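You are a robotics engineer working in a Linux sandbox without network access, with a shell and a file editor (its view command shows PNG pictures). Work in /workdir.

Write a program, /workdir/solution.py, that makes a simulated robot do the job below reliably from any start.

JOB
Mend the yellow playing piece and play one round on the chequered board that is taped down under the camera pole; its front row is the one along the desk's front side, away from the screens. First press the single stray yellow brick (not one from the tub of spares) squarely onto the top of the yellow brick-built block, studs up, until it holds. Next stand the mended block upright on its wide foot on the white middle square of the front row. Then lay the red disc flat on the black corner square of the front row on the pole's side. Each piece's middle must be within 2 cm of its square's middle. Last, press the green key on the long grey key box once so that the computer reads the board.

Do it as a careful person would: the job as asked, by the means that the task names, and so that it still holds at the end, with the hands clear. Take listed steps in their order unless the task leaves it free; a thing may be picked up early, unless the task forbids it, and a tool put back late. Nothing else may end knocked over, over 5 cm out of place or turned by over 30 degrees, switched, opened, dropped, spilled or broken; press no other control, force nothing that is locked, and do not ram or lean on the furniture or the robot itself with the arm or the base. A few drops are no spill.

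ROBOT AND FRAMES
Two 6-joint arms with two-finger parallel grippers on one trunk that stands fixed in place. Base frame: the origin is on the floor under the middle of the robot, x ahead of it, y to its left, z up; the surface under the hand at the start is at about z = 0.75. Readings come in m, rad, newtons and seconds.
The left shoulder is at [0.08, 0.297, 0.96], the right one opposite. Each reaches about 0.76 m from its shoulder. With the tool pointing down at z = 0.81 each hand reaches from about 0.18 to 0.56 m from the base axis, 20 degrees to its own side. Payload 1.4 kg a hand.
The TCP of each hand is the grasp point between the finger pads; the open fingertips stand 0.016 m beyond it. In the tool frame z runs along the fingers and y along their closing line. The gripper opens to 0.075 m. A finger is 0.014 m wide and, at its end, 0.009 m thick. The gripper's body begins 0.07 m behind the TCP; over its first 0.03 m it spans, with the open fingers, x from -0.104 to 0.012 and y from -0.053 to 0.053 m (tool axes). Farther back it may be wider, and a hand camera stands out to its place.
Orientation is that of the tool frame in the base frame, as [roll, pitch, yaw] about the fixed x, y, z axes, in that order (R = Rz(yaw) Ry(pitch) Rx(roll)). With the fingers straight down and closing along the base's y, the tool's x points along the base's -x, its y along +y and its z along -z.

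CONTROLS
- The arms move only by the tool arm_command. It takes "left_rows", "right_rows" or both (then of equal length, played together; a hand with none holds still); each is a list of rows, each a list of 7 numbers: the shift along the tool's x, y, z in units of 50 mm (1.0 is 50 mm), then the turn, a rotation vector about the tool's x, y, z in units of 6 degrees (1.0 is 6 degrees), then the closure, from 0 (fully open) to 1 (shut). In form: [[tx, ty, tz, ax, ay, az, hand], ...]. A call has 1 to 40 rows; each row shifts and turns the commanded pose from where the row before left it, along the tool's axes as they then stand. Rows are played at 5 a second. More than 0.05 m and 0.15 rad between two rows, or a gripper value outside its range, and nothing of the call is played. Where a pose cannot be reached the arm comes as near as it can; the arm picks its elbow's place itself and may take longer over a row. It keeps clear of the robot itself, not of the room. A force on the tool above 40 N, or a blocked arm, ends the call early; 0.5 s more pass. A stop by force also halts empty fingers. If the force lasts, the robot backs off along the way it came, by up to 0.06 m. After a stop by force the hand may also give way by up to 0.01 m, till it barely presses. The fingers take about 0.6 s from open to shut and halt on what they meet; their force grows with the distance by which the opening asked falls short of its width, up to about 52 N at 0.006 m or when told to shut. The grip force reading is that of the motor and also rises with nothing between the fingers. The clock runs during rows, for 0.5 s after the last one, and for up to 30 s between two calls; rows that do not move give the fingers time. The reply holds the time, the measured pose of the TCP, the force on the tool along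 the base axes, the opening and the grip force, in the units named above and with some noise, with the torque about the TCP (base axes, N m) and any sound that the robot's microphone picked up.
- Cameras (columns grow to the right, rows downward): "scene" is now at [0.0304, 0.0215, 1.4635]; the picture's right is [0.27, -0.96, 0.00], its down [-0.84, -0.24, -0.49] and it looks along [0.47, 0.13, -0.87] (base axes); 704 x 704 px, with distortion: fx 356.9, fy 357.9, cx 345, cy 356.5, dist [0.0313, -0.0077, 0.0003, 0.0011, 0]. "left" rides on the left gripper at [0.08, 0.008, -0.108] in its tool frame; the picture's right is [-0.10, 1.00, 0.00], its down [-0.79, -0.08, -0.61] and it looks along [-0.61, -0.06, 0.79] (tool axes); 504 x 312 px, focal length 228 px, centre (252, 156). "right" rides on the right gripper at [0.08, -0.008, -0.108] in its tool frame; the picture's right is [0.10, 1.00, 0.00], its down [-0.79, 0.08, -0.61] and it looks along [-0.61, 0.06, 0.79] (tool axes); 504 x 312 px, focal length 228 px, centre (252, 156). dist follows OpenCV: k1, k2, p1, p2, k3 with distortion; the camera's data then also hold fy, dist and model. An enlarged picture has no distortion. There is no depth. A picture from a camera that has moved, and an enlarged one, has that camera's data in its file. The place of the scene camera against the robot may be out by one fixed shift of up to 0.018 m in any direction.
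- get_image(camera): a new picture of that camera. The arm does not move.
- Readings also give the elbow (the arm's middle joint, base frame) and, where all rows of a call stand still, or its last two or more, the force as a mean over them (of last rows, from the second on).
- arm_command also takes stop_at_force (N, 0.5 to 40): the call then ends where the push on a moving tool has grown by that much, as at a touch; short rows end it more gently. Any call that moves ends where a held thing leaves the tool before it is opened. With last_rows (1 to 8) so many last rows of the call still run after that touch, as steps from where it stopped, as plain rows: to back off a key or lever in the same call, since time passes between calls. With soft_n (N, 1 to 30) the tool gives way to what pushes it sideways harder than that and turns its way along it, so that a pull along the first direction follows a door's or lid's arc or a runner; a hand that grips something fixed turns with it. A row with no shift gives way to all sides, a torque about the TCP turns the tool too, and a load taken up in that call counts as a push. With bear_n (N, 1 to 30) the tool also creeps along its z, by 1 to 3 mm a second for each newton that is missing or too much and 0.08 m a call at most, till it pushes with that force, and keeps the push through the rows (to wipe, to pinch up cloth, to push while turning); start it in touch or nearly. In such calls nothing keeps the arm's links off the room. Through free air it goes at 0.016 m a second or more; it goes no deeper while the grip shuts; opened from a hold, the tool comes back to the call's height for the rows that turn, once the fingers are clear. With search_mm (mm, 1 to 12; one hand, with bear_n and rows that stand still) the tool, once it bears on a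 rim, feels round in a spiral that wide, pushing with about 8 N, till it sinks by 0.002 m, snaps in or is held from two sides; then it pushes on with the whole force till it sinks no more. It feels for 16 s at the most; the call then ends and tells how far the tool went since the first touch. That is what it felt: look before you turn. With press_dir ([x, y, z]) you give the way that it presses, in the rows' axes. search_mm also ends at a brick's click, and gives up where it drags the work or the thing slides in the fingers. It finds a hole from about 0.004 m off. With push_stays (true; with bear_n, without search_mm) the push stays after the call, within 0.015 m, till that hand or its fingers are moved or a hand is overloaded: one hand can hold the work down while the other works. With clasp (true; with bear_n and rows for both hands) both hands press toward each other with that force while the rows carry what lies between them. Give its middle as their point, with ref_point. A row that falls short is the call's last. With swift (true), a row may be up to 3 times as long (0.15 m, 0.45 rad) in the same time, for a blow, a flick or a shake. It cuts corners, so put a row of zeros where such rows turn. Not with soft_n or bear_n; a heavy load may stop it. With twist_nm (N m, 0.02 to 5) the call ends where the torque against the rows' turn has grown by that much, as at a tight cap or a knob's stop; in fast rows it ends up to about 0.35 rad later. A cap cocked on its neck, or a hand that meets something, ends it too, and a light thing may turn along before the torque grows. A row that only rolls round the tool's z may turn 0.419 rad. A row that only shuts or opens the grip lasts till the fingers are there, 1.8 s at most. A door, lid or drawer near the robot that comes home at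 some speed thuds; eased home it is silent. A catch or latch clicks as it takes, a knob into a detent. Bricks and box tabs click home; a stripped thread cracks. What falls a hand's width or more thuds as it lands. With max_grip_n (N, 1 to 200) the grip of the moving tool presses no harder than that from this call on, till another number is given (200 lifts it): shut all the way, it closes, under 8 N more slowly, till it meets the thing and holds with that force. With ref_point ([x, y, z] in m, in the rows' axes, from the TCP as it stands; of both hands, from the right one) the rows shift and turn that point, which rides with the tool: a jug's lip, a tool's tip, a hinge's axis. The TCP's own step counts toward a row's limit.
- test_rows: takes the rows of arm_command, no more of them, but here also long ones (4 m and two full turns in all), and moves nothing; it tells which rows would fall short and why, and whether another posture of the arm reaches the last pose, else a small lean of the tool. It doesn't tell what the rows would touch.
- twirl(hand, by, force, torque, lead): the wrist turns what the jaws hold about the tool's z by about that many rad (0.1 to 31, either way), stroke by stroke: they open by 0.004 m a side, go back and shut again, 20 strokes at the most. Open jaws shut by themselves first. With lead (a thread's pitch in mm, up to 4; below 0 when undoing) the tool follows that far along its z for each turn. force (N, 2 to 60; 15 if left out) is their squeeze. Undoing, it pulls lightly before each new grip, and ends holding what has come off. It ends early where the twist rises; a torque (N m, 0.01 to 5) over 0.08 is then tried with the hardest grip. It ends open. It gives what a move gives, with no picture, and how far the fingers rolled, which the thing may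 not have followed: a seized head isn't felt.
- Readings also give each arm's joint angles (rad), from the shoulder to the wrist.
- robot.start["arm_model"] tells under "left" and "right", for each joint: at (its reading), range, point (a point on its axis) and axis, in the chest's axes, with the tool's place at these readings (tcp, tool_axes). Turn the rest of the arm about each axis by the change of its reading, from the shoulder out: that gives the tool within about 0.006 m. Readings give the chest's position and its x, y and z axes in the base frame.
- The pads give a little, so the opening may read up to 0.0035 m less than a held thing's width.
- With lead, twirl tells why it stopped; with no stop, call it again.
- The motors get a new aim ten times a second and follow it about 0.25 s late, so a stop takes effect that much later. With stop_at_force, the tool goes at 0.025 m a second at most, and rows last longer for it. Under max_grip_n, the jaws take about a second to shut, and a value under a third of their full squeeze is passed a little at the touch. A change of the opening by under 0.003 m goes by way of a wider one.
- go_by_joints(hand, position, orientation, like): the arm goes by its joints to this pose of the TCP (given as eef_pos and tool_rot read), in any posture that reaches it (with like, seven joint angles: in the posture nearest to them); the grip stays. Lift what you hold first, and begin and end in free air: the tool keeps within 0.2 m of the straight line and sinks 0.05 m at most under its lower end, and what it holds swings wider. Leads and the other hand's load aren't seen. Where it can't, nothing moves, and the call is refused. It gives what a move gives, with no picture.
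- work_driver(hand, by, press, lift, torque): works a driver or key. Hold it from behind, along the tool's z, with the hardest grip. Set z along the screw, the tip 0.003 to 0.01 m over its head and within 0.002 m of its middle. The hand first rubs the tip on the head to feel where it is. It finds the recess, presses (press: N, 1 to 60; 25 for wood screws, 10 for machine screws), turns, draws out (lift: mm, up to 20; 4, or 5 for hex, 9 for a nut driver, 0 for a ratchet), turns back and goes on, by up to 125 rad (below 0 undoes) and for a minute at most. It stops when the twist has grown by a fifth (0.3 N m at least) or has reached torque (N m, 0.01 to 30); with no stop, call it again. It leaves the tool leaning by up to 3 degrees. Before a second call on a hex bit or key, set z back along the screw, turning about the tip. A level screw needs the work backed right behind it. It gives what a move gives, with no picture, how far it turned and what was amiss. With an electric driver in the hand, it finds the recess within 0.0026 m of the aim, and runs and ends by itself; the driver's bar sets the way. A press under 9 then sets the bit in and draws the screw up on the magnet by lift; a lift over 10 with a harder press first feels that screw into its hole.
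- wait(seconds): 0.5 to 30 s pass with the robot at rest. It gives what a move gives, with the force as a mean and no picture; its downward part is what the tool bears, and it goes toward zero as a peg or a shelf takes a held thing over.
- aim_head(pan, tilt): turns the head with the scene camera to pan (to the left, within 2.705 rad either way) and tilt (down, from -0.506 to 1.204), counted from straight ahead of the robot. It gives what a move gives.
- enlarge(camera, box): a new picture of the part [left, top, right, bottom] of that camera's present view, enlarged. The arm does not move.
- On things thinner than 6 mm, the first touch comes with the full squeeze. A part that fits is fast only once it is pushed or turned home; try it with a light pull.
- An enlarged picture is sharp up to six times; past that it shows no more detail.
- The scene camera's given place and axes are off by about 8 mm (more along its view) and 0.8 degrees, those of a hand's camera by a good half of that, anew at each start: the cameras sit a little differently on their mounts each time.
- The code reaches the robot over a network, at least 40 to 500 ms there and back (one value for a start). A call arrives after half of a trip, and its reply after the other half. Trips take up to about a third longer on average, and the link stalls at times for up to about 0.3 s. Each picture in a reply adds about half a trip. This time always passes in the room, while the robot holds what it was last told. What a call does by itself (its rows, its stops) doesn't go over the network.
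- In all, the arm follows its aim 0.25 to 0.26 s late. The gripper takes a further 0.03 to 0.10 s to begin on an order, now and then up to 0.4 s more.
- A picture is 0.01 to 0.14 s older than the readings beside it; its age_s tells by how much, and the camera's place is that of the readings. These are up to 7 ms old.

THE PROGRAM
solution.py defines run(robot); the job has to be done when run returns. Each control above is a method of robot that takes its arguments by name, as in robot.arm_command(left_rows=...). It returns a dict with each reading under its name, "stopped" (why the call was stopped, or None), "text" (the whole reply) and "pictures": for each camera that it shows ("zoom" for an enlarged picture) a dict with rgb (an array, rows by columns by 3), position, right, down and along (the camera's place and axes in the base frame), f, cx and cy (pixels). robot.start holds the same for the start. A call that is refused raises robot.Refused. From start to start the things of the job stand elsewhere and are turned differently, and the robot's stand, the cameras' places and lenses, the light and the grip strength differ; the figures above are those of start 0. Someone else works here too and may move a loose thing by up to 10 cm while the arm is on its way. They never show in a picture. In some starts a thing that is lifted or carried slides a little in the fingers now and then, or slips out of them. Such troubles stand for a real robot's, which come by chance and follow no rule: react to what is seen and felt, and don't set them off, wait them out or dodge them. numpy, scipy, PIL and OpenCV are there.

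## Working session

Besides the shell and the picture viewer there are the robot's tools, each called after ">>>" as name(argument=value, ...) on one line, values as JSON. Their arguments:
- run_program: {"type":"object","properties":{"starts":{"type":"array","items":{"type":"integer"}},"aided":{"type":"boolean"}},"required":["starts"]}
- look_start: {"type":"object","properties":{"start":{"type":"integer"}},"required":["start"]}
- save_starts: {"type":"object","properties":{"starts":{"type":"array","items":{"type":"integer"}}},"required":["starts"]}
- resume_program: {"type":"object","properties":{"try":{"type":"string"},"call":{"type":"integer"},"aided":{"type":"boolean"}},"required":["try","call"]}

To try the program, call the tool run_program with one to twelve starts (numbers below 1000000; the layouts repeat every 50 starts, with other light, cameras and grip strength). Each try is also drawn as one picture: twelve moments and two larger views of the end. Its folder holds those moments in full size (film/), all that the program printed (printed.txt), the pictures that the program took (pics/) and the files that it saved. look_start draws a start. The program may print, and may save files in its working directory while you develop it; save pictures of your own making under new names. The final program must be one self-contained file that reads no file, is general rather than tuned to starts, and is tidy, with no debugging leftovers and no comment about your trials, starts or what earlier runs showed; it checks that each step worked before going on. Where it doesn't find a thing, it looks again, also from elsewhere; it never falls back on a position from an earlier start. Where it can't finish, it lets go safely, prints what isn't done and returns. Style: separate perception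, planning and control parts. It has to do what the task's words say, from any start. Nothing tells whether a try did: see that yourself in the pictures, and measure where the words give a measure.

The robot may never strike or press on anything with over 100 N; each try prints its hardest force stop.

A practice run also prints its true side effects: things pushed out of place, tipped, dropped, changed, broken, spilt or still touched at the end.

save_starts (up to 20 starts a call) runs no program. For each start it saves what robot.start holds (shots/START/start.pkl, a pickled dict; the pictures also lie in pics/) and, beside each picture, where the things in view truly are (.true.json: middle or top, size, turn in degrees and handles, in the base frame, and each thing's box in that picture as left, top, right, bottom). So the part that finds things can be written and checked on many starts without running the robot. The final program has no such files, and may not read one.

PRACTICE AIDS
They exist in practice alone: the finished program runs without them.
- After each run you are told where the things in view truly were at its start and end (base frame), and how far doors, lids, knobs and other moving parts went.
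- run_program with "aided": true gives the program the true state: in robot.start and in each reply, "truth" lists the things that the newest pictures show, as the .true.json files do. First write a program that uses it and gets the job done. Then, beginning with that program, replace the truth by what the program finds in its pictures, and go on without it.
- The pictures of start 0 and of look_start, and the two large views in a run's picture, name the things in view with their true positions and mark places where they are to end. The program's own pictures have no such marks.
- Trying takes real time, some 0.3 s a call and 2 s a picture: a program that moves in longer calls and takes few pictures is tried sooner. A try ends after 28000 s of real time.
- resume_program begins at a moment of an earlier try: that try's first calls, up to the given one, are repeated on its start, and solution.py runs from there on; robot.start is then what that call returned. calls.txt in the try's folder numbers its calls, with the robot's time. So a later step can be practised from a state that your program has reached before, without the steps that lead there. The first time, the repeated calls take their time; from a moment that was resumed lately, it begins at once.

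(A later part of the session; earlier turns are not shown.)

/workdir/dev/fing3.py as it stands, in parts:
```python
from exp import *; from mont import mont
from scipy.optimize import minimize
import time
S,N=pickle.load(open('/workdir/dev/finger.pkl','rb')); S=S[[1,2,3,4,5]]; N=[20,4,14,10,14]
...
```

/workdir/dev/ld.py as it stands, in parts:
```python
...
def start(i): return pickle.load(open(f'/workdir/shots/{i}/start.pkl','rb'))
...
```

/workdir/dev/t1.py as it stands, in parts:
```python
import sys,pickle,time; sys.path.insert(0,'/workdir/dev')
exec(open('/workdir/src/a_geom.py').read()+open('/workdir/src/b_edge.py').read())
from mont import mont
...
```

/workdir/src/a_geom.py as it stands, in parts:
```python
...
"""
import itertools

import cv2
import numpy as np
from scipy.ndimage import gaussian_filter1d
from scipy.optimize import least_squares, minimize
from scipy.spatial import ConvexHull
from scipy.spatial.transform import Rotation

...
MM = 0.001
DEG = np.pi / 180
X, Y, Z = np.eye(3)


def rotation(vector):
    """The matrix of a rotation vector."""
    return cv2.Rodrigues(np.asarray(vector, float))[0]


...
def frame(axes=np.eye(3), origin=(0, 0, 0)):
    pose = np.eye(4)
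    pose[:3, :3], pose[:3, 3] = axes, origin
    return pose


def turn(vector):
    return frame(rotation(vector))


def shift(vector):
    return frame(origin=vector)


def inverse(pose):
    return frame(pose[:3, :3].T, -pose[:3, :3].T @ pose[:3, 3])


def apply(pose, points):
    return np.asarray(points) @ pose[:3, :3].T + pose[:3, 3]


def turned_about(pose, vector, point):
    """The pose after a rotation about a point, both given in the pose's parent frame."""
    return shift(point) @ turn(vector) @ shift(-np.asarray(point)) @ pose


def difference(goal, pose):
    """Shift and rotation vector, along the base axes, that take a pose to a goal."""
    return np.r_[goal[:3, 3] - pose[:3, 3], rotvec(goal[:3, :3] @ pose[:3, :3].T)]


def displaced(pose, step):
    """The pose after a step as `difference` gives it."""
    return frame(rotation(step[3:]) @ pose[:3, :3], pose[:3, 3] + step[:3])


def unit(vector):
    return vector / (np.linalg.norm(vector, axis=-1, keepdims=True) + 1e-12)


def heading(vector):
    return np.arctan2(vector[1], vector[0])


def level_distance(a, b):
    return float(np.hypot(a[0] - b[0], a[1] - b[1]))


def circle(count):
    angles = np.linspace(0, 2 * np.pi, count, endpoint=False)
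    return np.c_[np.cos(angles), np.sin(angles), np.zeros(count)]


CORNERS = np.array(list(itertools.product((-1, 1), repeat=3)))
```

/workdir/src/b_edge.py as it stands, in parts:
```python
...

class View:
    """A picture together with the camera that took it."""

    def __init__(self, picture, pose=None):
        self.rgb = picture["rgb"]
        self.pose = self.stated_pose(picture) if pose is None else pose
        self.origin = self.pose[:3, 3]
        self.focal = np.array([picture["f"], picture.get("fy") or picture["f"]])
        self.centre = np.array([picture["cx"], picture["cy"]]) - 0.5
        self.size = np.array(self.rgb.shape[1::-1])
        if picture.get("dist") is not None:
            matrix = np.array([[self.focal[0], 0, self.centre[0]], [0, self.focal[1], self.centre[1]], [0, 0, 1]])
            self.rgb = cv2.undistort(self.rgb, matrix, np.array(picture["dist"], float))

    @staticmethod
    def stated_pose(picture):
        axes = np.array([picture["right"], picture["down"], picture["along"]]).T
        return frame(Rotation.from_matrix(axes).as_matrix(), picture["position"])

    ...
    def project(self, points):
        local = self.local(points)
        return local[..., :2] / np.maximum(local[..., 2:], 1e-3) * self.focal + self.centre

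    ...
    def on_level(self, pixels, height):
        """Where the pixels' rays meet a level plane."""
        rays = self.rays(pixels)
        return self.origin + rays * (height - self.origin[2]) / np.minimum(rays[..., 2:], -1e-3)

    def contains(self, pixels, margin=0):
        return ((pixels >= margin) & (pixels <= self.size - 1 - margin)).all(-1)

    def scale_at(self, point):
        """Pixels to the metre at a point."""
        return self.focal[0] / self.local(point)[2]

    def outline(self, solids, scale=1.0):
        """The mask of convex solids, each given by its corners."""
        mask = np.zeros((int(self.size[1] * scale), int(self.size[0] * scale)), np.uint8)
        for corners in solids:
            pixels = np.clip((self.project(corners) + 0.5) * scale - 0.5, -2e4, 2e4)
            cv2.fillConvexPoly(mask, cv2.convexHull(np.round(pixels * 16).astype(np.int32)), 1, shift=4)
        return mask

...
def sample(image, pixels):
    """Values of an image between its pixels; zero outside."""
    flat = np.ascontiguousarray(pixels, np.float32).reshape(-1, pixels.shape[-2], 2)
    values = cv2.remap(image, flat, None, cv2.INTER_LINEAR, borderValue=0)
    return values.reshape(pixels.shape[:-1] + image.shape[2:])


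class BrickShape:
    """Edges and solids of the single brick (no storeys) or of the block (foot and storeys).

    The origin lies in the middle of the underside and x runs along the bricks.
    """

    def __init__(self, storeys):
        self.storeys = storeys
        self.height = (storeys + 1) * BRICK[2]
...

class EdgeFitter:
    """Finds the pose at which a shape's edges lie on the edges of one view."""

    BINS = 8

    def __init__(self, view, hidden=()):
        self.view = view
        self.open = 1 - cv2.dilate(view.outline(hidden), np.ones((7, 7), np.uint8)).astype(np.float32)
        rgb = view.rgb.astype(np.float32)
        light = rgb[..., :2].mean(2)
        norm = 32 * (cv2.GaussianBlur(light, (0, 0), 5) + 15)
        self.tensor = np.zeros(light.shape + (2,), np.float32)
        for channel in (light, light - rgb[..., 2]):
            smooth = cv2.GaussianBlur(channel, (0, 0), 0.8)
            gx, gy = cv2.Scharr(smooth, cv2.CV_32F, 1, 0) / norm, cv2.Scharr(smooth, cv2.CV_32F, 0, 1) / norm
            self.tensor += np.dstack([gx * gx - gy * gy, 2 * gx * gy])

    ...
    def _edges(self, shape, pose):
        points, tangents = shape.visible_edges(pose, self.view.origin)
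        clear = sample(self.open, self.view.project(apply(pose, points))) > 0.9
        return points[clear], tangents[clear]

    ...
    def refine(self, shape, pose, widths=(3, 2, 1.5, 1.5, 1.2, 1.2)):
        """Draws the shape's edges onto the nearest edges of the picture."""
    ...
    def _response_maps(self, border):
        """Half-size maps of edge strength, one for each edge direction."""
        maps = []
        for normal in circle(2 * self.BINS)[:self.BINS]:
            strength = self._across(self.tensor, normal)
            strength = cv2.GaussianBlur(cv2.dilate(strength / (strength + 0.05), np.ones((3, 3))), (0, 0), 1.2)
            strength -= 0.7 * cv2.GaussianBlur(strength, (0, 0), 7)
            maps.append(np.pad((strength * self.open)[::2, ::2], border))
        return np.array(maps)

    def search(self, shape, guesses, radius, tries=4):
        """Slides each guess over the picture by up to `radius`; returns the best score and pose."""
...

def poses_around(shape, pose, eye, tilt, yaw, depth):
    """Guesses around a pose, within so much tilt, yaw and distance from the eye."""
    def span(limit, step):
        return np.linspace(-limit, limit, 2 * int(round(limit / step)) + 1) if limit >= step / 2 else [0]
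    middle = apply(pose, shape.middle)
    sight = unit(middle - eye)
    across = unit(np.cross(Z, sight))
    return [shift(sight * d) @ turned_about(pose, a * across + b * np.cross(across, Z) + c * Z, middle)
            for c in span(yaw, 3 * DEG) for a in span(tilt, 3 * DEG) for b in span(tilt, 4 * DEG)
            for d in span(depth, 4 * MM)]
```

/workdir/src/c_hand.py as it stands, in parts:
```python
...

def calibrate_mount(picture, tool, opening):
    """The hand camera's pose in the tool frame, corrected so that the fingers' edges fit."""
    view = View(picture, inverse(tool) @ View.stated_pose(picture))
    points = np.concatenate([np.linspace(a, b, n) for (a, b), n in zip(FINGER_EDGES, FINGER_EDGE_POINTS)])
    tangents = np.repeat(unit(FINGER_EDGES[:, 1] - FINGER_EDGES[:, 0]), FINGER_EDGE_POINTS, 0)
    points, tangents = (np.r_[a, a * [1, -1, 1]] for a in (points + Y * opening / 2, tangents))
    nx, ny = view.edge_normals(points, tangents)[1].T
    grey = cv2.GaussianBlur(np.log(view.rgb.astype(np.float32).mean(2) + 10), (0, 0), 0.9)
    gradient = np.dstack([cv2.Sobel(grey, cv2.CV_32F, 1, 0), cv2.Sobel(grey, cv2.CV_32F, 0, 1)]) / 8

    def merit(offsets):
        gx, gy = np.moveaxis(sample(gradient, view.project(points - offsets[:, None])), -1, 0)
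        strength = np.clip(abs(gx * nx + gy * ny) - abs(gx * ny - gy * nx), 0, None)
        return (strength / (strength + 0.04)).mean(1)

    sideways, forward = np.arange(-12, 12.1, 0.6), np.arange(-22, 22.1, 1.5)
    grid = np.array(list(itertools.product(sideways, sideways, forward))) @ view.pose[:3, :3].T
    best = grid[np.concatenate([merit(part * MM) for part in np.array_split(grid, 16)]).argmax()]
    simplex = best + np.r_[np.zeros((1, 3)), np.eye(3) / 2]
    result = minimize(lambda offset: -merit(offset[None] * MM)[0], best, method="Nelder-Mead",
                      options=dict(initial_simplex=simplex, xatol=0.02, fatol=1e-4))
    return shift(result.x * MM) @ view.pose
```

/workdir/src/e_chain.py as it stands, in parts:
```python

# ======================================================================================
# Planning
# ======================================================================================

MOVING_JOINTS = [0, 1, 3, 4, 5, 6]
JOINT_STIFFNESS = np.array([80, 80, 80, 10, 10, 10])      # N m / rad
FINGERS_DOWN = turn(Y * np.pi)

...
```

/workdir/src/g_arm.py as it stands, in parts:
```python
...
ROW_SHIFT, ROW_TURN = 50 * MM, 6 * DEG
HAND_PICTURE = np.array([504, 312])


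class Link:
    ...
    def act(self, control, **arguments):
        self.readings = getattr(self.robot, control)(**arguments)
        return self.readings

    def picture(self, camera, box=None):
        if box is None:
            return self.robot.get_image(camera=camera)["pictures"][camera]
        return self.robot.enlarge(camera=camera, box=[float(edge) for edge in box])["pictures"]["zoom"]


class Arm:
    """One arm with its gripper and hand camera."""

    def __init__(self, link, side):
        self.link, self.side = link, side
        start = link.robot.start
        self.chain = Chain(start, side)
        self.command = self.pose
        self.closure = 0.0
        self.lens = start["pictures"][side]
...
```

View /workdir/dev/m1.png

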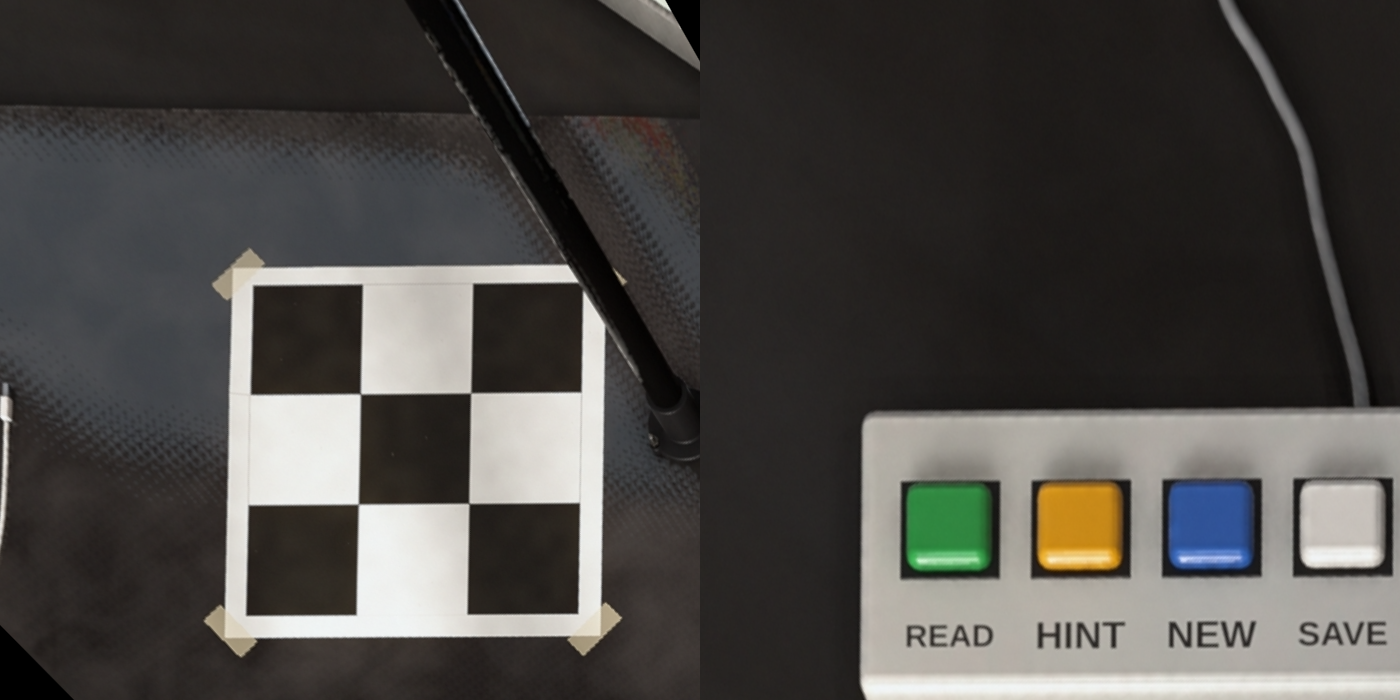

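```bash
cd /workdir; mkdir -p old; cp -r src old/src_ctx2; rm src/b_edge.py src/c_hand.py; python3 - <<'E'
s=open('src/a_geom.py').read()
s=s.replace("from scipy.optimize import least_squares, minimize\nfrom scipy.spatial import ConvexHull\n","from scipy.optimize import minimize\n")
s=s.replace("import itertools\n","import itertools\nfrom collections import namedtuple\n")
s=s.replace("""X, Y, Z = np.eye(3)
""","""X, Y, Z = np.eye(3)
CORNERS = np.array(list(itertools.product((-1, 1), repeat=3)))
""")
s=s.replace("""

CORNERS = np.array(list(itertools.product((-1, 1), repeat=3)))
""","""

def steps_within(limit, step):
    \"\"\"Evenly spaced values from -limit to limit, zero among them.\"\"\"
    count = int(round(limit / step))
    return np.linspace(-limit, limit, 2 * count + 1) if count else [0]
""") if s.count("CORNERS = np.array")==2 else s
s=s.replace("""def inverse(pose):
    return frame(pose[:3, :3].T, -pose[:3, :3].T @ pose[:3, 3])
""","""def inverse(pose):
    return np.linalg.inv(pose)
""")
s=s.replace("""def apply(pose, points):
    return np.asarray(points) @ pose[:3, :3].T + pose[:3, 3]
""","""def apply(pose, points):
    \"\"\"Points of a pose's frame in its parent frame; with a stack of poses, once for each.\"\"\"
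    origin = pose[:3, 3] if pose.ndim == 2 else pose[..., None, :3, 3]
    return np.asarray(points) @ np.swapaxes(pose[..., :3, :3], -1, -2) + origin
""")
s=s.replace("""def unit(vector):""","""def levelled(pose):
    \"\"\"The pose with its z axis upright.\"\"\"
    return frame(rotation(Z * heading(pose[:3, 0])), pose[:3, 3])


def dot(a, b):
    return (a * b).sum(-1)


def unit(vector):""")
open('src/a_geom.py','w').write(s)
E
cat > src/b_shapes.py <<'E'


# ======================================================================================
# Perception: what the things look like
# ======================================================================================

DESK_LEVEL = 0.75
BOARD_LEVEL = DESK_LEVEL + 3 * MM
KEY_BOX_LEVEL = DESK_LEVEL + 30 * MM

STUD_PITCH = 8 * MM
BRICK_SIZE = np.array([31.8, 15.8, 9.6]) * MM
DISC_RADIUS, DISC_HEIGHT = 24.5 * MM, 6 * MM
SQUARE = np.array([59, 58]) * MM               # in depth, along a row
PAPER = 1.5 * SQUARE + 11 * MM                 # half the board with its white margin
KEY_PITCH, KEY_RECESS, KEY_CAP, KEY_HEIGHT = 34 * MM, 25.5 * MM, 20.6 * MM, 5 * MM


def line_edge(a, b, spacing=0.9 * MM):
    """An edge is a stack of points, their tangents and the way they face (zero for any way)."""
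    points = np.linspace(a, b, int(np.linalg.norm(np.subtract(b, a)) / spacing) + 2)[1:-1]
    return np.stack(np.broadcast_arrays(points, unit(np.subtract(b, a)), np.zeros(3)))


def ring_edge(middle, radius, count, facing):
    ring = circle(count)
    return np.stack(np.broadcast_arrays(middle + radius * ring, np.cross(ring, Z), facing))


def box_edges(middle, size, spacing=0.9 * MM):
    corners = np.unique(middle + CORNERS * size / 2, axis=0)
    return [line_edge(a, b, spacing) for a, b in itertools.combinations(corners, 2) if np.count_nonzero(a != b) == 1]


class Shape:
    """A rigid thing as its edges and the boxes (middle, size) that can hide them."""

    def __init__(self, edges, boxes=(), middle=(0, 0, 0)):
        self.points, self.tangents, self.facing = np.concatenate(edges, 1)
        self.boxes, self.middle = boxes, np.array(middle, float)

    def visible_edges(self, pose, eye):
        """Points and tangents, in the shape's frame, of the edges that an eye can see."""
        sight = unit(apply(inverse(pose), eye) - self.points) + 1e-9
        seen = (dot(self.facing, sight) > 0.12) | ~self.facing.any(1)
        for middle, size in self.boxes:
            near = (middle - size / 2 + 1e-5 - self.points) / sight
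            far = (middle + size / 2 - 1e-5 - self.points) / sight
            enters, leaves = np.minimum(near, far).max(1), np.maximum(near, far).min(1)
            seen &= ~((enters < leaves) & (leaves > 0))
        return self.points[seen], self.tangents[seen]


class Piece(Shape):
    """A loose thing. Its origin lies in the middle of its underside.

    `solids` are the corners of its convex parts and `attitudes` the turns in which it can lie,
    upright first. `widths` pairs each axis along which it can be pinched with its width there.
    """

    def __init__(self, name, colour, height, edges, boxes, solids, widths, downs, symmetry):
        super().__init__(edges, boxes, Z * height / 2)
        self.name, self.colour, self.height = name, colour, height
        self.solids, self.corners = solids, np.concatenate(solids)
        self.widths, self.symmetry = widths, symmetry
        self.attitudes = [np.eye(4)] + [turn(unit(np.cross(Z, down) + 1e-9 * X) * np.arccos(-unit(down)[2]))
                                        for down in downs]

    def placed(self, pose):
        return [apply(pose, solid) for solid in self.solids]

    def resting(self, attitude, spot):
        """The pose in which the piece lies on a spot, turned as the attitude is."""
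        middle, lowest = apply(attitude, self.middle), apply(attitude, self.corners)[:, 2].min()
        return shift(spot - [middle[0], middle[1], lowest]) @ attitude

    def resting_poses(self, spot):
        """Every way in which the piece can lie on a spot."""
        poses = []
        for attitude in self.attitudes:
            period = self.symmetry if abs(attitude[2, 2]) > 0.99 else 2 * np.pi
            poses += [self.resting(turn(Z * yaw) @ attitude, spot) for yaw in np.arange(0, period, 10 * DEG)]
        return poses


def is_upright(pose):
    return pose[2, 2] > np.cos(20 * DEG)


def brick_piece(name, storeys):
    """The single brick (no storeys), or a foot of two bricks with so many storeys on it."""
    height = (storeys + 1) * BRICK_SIZE[2]
    columns = STUD_PITCH * np.array([-1.5, -0.5, 0.5, 1.5])
    studs = [(x, y, height) for x in columns for y in columns[1:3]]
    seats = [(0, 0, level * BRICK_SIZE[2]) for level in range(bool(storeys), storeys + 1)]
    if storeys:
        seats += [(0, -STUD_PITCH, 0), (0, STUD_PITCH, 0)]
        studs += [(x, y, BRICK_SIZE[2]) for x in columns for y in columns[::3]]
    boxes = [(seat + Z * BRICK_SIZE[2] / 2, BRICK_SIZE) for seat in seats]
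    solids = [middle + CORNERS * size / 2 for middle, size in boxes]
    edges = [edge for box in boxes for edge in box_edges(*box)]
    for stud in np.array(studs):
        solids.append(np.r_[circle(8), circle(8) + Z * 0.75] * 2.4 * MM + stud)
        edges += [ring_edge(stud + Z * 1.8 * MM, 2.35 * MM, 16, Z), ring_edge(stud + Z * 1.8 * MM, 0.85 * MM, 8, Z),
                  ring_edge(stud, 2.4 * MM, 16, circle(16))]
    edges += [ring_edge(X * x * STUD_PITCH, 3.2 * MM, 20, -Z) for x in (-1, 0, 1) if not storeys]
    flank = Y * storeys * BRICK_SIZE[2] + Z * STUD_PITCH if storeys else Y
    return Piece(name, "yellow", height, edges, boxes, solids, widths=[(X, BRICK_SIZE[0]), (Y, BRICK_SIZE[1])],
                 downs=[flank, X, Z], symmetry=np.pi)


def disc_piece():
    rim = circle(32) * DISC_RADIUS
    edges = [ring_edge(Z * (DISC_HEIGHT - 0.3 * MM), DISC_RADIUS - 0.2 * MM, 120, Z),
             ring_edge(Z * 0.3 * MM, DISC_RADIUS - 0.2 * MM, 120, circle(120))]
    return Piece("disc", "red", DISC_HEIGHT, edges, [], [np.r_[rim, rim + Z * DISC_HEIGHT]],
                 widths=[(axis, 2 * DISC_RADIUS) for axis in circle(24)[:12]], downs=[], symmetry=1 * DEG)


def board_shape():
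    """The board; its origin lies in the middle square and x runs from the front row to the back."""
    edges = box_edges(np.zeros(3), np.r_[2 * PAPER, 0], 3 * MM)
    for row, column in ((0, 0), (-1, -1), (-1, 1), (1, -1), (1, 1)):
        edges += box_edges(np.r_[SQUARE * [row, column], 0], np.r_[SQUARE, 0], 2 * MM)
    return Shape(edges)


def key_shape():
    """Three keys in a row along x; the origin lies on the box's top, under the first."""
    edges, boxes = [], []
    for place in np.arange(3)[:, None] * X * KEY_PITCH:
        edges += box_edges(place, (X + Y) * KEY_RECESS)
        edges += box_edges(place + Z * (KEY_HEIGHT - 0.7 * MM), (X + Y) * KEY_CAP)
        boxes.append((place + Z * 2 * MM, (X + Y) * KEY_CAP + Z * 4 * MM))
    return Shape(edges, boxes)


BRICK, BLOCK, MENDED = brick_piece("brick", 0), brick_piece("block", 2), brick_piece("mended block", 3)
DISC, BOARD, KEYS = disc_piece(), board_shape(), key_shape()

FINGER_EDGES = np.array([                      # tool x, distance behind the pad, tool z
    [[6.1, 0.2, -2.4], [6.2, 3.3, -52.4]],
    [[5.2, 0.0, 14.5], [-3.8, 0.0, 14.6]],
    [[-8.5, -0.3, 11.1], [-37.7, 1.2, -21.6]],
    [[7.7, 2.2, 9.6], [7.9, 5.6, -10.3]],
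    [[8.1, 6.3, -15.3], [8.1, 16.7, -40.0]]]) * MM
FINGER_EDGE_POINTS = (20, 4, 14, 10, 14)


def finger_solids(tool, opening):
    """The two fingers' corners, for masking what they hide."""
    corners = FINGER_EDGES.reshape(-1, 3) + Y * opening / 2
    return [apply(tool, corners * [1, side, 1]) for side in (-1, 1)]
E
python3 - <<'E'
old=open('/workdir/old/src_ctx2/b_edge.py').read(); hand=open('/workdir/old/src_ctx2/c_hand.py').read()
view=old[old.index('class View:'):old.index('class BrickShape')]
fit=old[old.index('class EdgeFitter'):old.index('def poses_around')]
view=view.replace('''    def __init__(self, picture, pose=None):
        self.rgb = picture["rgb"]
        self.pose = self.stated_pose(picture) if pose is None else pose
''','''    def __init__(self, picture, pose, hidden=()):
        self.rgb, self.pose = picture["rgb"], pose
''').replace('"""A picture together with the camera that took it."""','"""A picture with the pose of its camera and the solids that are known to block its sight."""')
view=view.replace('''np.array(picture["dist"], float))
''','''np.array(picture["dist"], float))
        self.open = 1 - cv2.dilate(self.outline(hidden), np.ones((7, 7), np.uint8)).astype(np.float32)
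''')
view=view.replace('''    def contains(self, pixels, margin=0):
        return ((pixels >= margin) & (pixels <= self.size - 1 - margin)).all(-1)

''','''    def values_at(self, image, points):
        return sample(image, self.project(points))

''')
fit=fit.replace('''    def __init__(self, view, hidden=()):
        self.view = view
        self.open = 1 - cv2.dilate(view.outline(hidden), np.ones((7, 7), np.uint8)).astype(np.float32)
''','''    def __init__(self, view):
        self.view = view
''').replace("sample(self.open, self.view.project(apply(pose, points))) > 0.9","self.view.values_at(self.view.open, apply(pose, points)) > 0.9").replace("strength * self.open","strength * self.view.open")
cal=hand[hand.index('def calibrate_mount'):]
head='''

# ======================================================================================
# Perception: fitting shapes to pictures
# ======================================================================================

'''
extra='''def poses_around(shape, pose, eye, tilt, yaw, depth):
    """Guesses around a pose, within so much tilt, yaw and distance from the eye."""
    middle = apply(pose, shape.middle)
    sight = unit(middle - eye)
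    across = unit(np.cross(Z, sight))
    return [shift(sight * d) @ turned_about(pose, a * across + b * np.cross(across, Z) + c * Z, middle)
            for c in steps_within(yaw, 3 * DEG) for a in steps_within(tilt, 3 * DEG)
            for b in steps_within(tilt, 4 * DEG) for d in steps_within(depth, 4 * MM)]


def colour_mask(rgb, colour):
    red, green, blue = np.moveaxis(cv2.GaussianBlur(rgb.astype(np.float32), (0, 0), 0.7), 2, 0)
    if colour == "yellow":
        mask = (green - blue > 0.45 * green + 5) & (green > 0.55 * red) & (green < 1.1 * red)
    elif colour == "red":
        mask = red - np.maximum(green, blue) > 0.5 * red + 5
    else:
        mask = (green - red > 0.3 * green + 5) & (green - blue > 0.2 * green + 3)
    return mask.astype(np.uint8)


def colour_spots(view, colour, level):
    """The places on a level where patches of a colour lie that are about as large as a piece."""
    mask = cv2.morphologyEx(colour_mask(view.rgb, colour), cv2.MORPH_CLOSE, np.ones((3, 3), np.uint8))
    _, _, stats, centres = cv2.connectedComponentsWithStats(mask)
    spots = view.on_level(centres[1:], level)
    sizes = [np.sqrt(area) / view.scale_at(spot) for area, spot in zip(stats[1:, cv2.CC_STAT_AREA], spots)]
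    return [spot for spot, size in zip(spots, sizes) if 8 * MM < size < 70 * MM]


class OutlineFitter:
    """Compares a piece's outline with the patches of its colour in one view."""

    RESOLUTION = 1.2 / MM

    def __init__(self, view, colour, spot):
        self.view, self.scale = view, self.RESOLUTION / view.scale_at(spot)
        size = tuple((view.size * self.scale).astype(int))
        evidence = (colour_mask(view.rgb, colour) - np.float32(0.5)) * view.open
        self.evidence = cv2.resize(evidence, size, interpolation=cv2.INTER_AREA)
        self.open = cv2.resize(view.open, size, interpolation=cv2.INTER_AREA)

    def _template(self, piece, pose):
        """Weights that ask for the colour inside the outline, and for none in a rim around it."""
        inside = self.view.outline(piece.placed(pose), self.scale)
        rim = (cv2.dilate(inside, np.ones((7, 7), np.uint8)) - inside) * self.open
        inside = inside * self.open
        return inside / max(inside.sum(), 50) - rim / max(rim.sum(), 50)

    def score(self, piece, pose):
        """Up to 1: how well the picture shows the piece's outline at this pose."""
        return float((self._template(piece, pose) * self.evidence).sum())

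    def slide(self, piece, pose, radius):
        """Slides a pose over the picture by up to `radius`; returns the best score and pose."""
        reach = int(radius * self.RESOLUTION)
        response = cv2.matchTemplate(np.pad(self.evidence, reach), self._template(piece, pose), cv2.TM_CCORR)
        _, score, _, place = cv2.minMaxLoc(response)
        middle = apply(pose, piece.middle)
        pixel = self.view.project(middle) + (np.array(place) - reach) / self.scale
        return score, shift(self.view.on_level(pixel, middle[2]) - middle) @ pose


def fit_piece(view, piece, guesses, radius, tilt=0.0, depth=0.0):
    """The merit and pose of a piece, found by its outline among the guesses and then by its edges."""
    outlines = OutlineFitter(view, piece.colour, apply(guesses[0], piece.middle))
    rough = sorted((outlines.slide(piece, guess, radius) for guess in guesses), key=lambda fit: -fit[0])
    distinct = []
    for score, pose in rough:
        alike = any(np.linalg.norm(difference(pose, other)[3:]) < 25 * DEG for other in distinct)
        if score > max(0.4, rough[0][0] - 0.12) and len(distinct) < 4 and not alike:
            distinct.append(pose)
    edges, fits = EdgeFitter(view), [(0.0, guesses[0])]
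    for pose in distinct:
        yaw = min(6 * DEG, piece.symmetry)
        score, pose = edges.search(piece, poses_around(piece, pose, view.origin, tilt, yaw, depth), 4 * MM)
        fits.append((score * outlines.score(piece, pose), pose))
    return max(fits, key=lambda fit: fit[0])


def board_pattern():
    """Points spread over the board and a little beyond it, and whether each is white."""
    along = np.array([-108, -93, -78, -58, -39, -19, 0, 19, 39, 58, 78, 93, 108]) * MM
    points = np.array(list(itertools.product(along, along, [0])))
    square = np.round(points[:, :2] / SQUARE)
    black = (abs(square).max(1) <= 1) & (square.sum(1) % 2 == 0)
    return points, ((abs(points[:, :2]) < PAPER).all(1) & ~black).astype(np.float32)


PATTERN_POINTS, PATTERN_WHITE = board_pattern()


def pattern_scores(view, poses):
    """For each pose of the board, the correlation of its pattern with what the picture shows."""
    image = np.dstack([cv2.GaussianBlur(view.rgb.min(2).astype(np.float32), (0, 0), 1) / 255, view.open])
    scores = []
    for part in np.array_split(poses, len(poses) // 4000 + 1):
        grey, weight = np.moveaxis(view.values_at(image, apply(part, PATTERN_POINTS)), -1, 0)
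        total = weight.sum(1, keepdims=True) + 1e-6
        grey, white = (values - dot(values, weight)[:, None] / total for values in (grey, PATTERN_WHITE))
        spread = np.sqrt((dot(grey ** 2, weight) + 0.003 * total[:, 0]) * dot(white ** 2, weight)) + 1e-6
        scores.append(dot(grey * white, weight) / spread * np.minimum(total[:, 0] / 50, 1))
    return np.concatenate(scores)


def fit_board(view, pose, spread):
    """The merit and pose of the board, searched within about `spread` of a guess."""
    scatter = np.random.default_rng(0).normal(size=(6000, 6)) * np.r_[[spread] * 3, [3 * DEG] * 3]
    for share in (1, 0.5, 0.3, 0.15):
        poses = np.repeat(pose[None], len(scatter), 0)
        poses[1:, :3, :3] = Rotation.from_rotvec(scatter[1:, 3:] * share).as_matrix() @ pose[:3, :3]
        poses[1:, :3, 3] += scatter[1:, :3] * share
        best = poses[np.argsort(-pattern_scores(view, poses))[:5]]
        pose = displaced(pose, np.mean([difference(other, pose) for other in best], 0))
    edges = EdgeFitter(view)
    pose = edges.refine(BOARD, pose, widths=(8, 6, 4, 3, 2, 1.5, 1.2))
    return min(edges.score(BOARD, pose), pattern_scores(view, pose[None])[0]), pose


'''
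open('/workdir/src/c_fit.py','w').write(head+view+fit+extra+cal)
E
cat > src/d_find.py <<'E'


# ======================================================================================
# Perception: finding the things
# ======================================================================================

PIECE_MERIT, BOARD_MERIT, KEY_MERIT = 0.42, 0.6, 0.55
SEARCH_RADIUS = 0.9                            # around the robot's base


def is_taped(view, board):
    """Whether strips of tape stick out beside the paper's corners."""
    ends = np.array([[[*(corner[:2] * (PAPER + offset * MM)), 0] for offset in (np.r_[4, -7], np.r_[-7, 4])]
                     for corner in CORNERS[::2]])
    grey = cv2.GaussianBlur(view.rgb.mean(2).astype(np.float32), (0, 0), 1)
    white = np.median(view.values_at(grey, apply(board, PATTERN_POINTS[PATTERN_WHITE > 0])))
    return (view.values_at(grey, apply(board, ends)).min(1) > 0.45 * white).sum() >= 2


def find_taped_board(camera):
    """The taped board's pose, but for quarter turns, or None."""
    grid = np.arange(-SEARCH_RADIUS, SEARCH_RADIUS, 14 * MM)
    spots = np.array([(x, y, BOARD_LEVEL) for x in grid for y in grid if x > 0.1 and np.hypot(x, y) < SEARCH_RADIUS])
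    poses = np.concatenate([[turn(Z * yaw)] * len(spots) for yaw in np.arange(6) * 15 * DEG])
    poses[:, :3, 3] = np.tile(spots, (6, 1))
    scores = pattern_scores(camera.look(), poses)
    while scores.max() > 0.4:
        guess = poses[scores.argmax()]
        scores[np.linalg.norm(poses[:, :3, 3] - guess[:3, 3], axis=1) < 0.12] = 0
        view = camera.look(guess[:3, 3], 0.32)
        merit, board = fit_board(view, guess, 15 * MM)
        if merit > BOARD_MERIT and is_taped(view, board):
            return board
    return None


def find_green_key(camera):
    """The pose of the row of keys that begins with a green one, or None."""
    fits = [(KEY_MERIT, None)]
    for spot in colour_spots(camera.look(), "green", KEY_BOX_LEVEL + KEY_HEIGHT):
        if np.hypot(*spot[:2]) < SEARCH_RADIUS:
            view = camera.look(spot, 0.2)
            guesses = [shift(spot - Z * KEY_HEIGHT) @ turn(Z * yaw) for yaw in np.arange(0, 360, 3) * DEG]
            fits.append(EdgeFitter(view).search(KEYS, guesses, 6 * MM))
    return max(fits, key=lambda fit: fit[0])[1]


def facing_front(board, keys):
    """The board turned so that its rows run along the desk, like the keys, and row -1 is in front."""
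    back = np.cross(Z, keys[:3, 0])
    back *= np.sign(back @ board[:3, 3])
    return max((board @ turn(Z * quarter * np.pi / 2) for quarter in range(4)), key=lambda pose: pose[:3, 0] @ back)


def find_pole(view, board):
    """The foot of the dark upright pole beside the board, in the board's frame, or None."""
    feet = np.r_[np.arange(-0.2, -0.11, 2 * MM), np.arange(0.11, 0.2, 2 * MM)][:, None] * Y
    axes = apply(board, feet)[:, None] + np.linspace(0.04, 0.36, 60)[:, None] * Z
    across = unit(np.cross(axes - view.origin, Z))
    light = np.log(view.rgb.mean(2).astype(np.float32) + 10)
    left, core_left, core, core_right, right = (view.values_at(light, axes + across * offset * MM)
                                                for offset in (-17, -6, 0, 6, 17))
    ridge = np.clip(np.minimum(left, right) - np.median([core_left, core, core_right], 0), -0.3, 0.5).mean(1)
    return feet[ridge.argmax()] if ridge.max() > 0.2 else None


def lies_alone(view, spot, board):
    """Whether a spot is on the board or has mostly bare desk around it, unlike a tub or a panel."""
    if (abs(apply(inverse(board), spot)[:2]) < PAPER + 20 * MM).all():
        return True
    grey = view.rgb.max(2).astype(np.float32)
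    white = np.median(view.values_at(grey, apply(board, PATTERN_POINTS[PATTERN_WHITE > 0])))
    around = view.values_at(grey, spot + circle(36) * np.array([34, 42, 50])[:, None, None] * MM)
    return (around.max(0) < 0.5 * white).mean() > 0.45


def find_pieces(camera, board):
    """The poses of the loose pieces that are in view, by piece."""
    whole, fits = camera.look(), []
    for colour, pieces in (("yellow", (BRICK, BLOCK, MENDED)), ("red", (DISC,))):
        for spot in colour_spots(whole, colour, DESK_LEVEL + 10 * MM):
            if np.hypot(*spot[:2]) < SEARCH_RADIUS and lies_alone(whole, spot, board):
                view = camera.look(spot, 0.12)
                for piece in pieces:
                    guesses = piece.resting_poses(spot - Z * 10 * MM)
                    fits.append((*fit_piece(view, piece, guesses, 30 * MM), piece))
    found = {}
    for merit, pose, piece in sorted(fits, key=lambda fit: -fit[0]):
        middle = apply(pose, piece.middle)
        taken = any(other is piece or {other, piece} == {BLOCK, MENDED} or
                    other.colour == piece.colour and level_distance(middle, apply(place, other.middle)) < 17 * MM
                    for other, place in found.items())
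        if merit > PIECE_MERIT and not taken:
            found[piece] = pose
    return found
E
python3 - <<'E'
s=open('/workdir/src/g_arm.py').read()
s=s.replace("HAND_PICTURE = np.array([504, 312])\n","")
s=s.replace('''class Arm:
    """One arm''','''class Camera:
    """A camera whose `pose` and `hidden` solids the subclass supplies."""

    def __init__(self, link, name):
        self.link, self.name = link, name
        self.lens = link.robot.start["pictures"][name]

    def look(self, point=None, span=None, hidden=()):
        """The whole view or, if asked, an enlarged one of so much around a point."""
        box = None
        if point is not None:
            whole = View(self.lens, self.pose)
            half = np.clip(span * whole.scale_at(point) / whole.size[1], 1 / 6, 1) * whole.size / 2
            middle = np.clip(whole.project(point) + 0.5, half, whole.size - half)
            box = np.clip([middle - half, middle + half], 0, whole.size).ravel()
        return View(self.link.picture(self.name, box), self.pose, [*self.hidden, *hidden])


class HeadCamera(Camera):
    """The scene camera on the robot's head."""

    hidden = ()

    def __init__(self, link):
        super().__init__(link, "scene")
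        self.correction = np.eye(4)

    @property
    def pose(self):
        return View.stated_pose(self.lens) @ self.correction

    def aim(self, pan, tilt):
        self.link.act("aim_head", pan=pan, tilt=tilt)
        self.lens = self.link.picture(self.name)

    def calibrate(self, board):
        """Corrects the camera's pose so that a board it has seen lies level and at its known height."""
        seen_from = self.pose
        fix = turned_about(np.eye(4), np.cross(board[:3, 2], Z), seen_from[:3, 3])
        fix = shift(seen_from[:3, 2] * (BOARD_LEVEL - (fix @ board)[2, 3]) / seen_from[2, 2]) @ fix
        self.correction = self.correction @ inverse(seen_from) @ fix @ seen_from
        return fix @ board


class Arm:
    """One arm''')
open('/workdir/src/g_arm.py','w').write(s)
E
sed -i '/^def dot(a, b):/,+3d' src/e_chain.py; sed -n 1,22p src/e_chain.py; tail -30 src/a_geom.py
```

```text
# ======================================================================================
# Planning
# ======================================================================================

MOVING_JOINTS = [0, 1, 3, 4, 5, 6]
JOINT_STIFFNESS = np.array([80, 80, 80, 10, 10, 10])      # N m / rad
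FINGERS_DOWN = turn(Y * np.pi)


def tool_pose(position, yaw, lean=0.0):
    """Fingers down with the hand camera behind; a lean points the fingers forward."""
    return shift(position) @ turn(Z * yaw) @ turn(-Y * lean) @ FINGERS_DOWN


class Chain:
    """The kinematics of one arm: a turret, three parallel joints and two at the wrist."""

    def __init__(self, start, side):
        model = start["arm_model"][side]
        chest = frame(np.array(start["chest axes"]).T, start["chest position"])
def levelled(pose):
    """The pose with its z axis upright."""
    return frame(rotation(Z * heading(pose[:3, 0])), pose[:3, 3])


def dot(a, b):
    return (a * b).sum(-1)


def unit(vector):
    return vector / (np.linalg.norm(vector, axis=-1, keepdims=True) + 1e-12)


def heading(vector):
    return np.arctan2(vector[1], vector[0])


def level_distance(a, b):
    return float(np.hypot(a[0] - b[0], a[1] - b[1]))


def circle(count):
    angles = np.linspace(0, 2 * np.pi, count, endpoint=False)
    return np.c_[np.cos(angles), np.sin(angles), np.zeros(count)]


def steps_within(limit, step):
    """Evenly spaced values from -limit to limit, zero among them."""
    count = int(round(limit / step))
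    return np.linspace(-limit, limit, 2 * count + 1) if count else [0]
```

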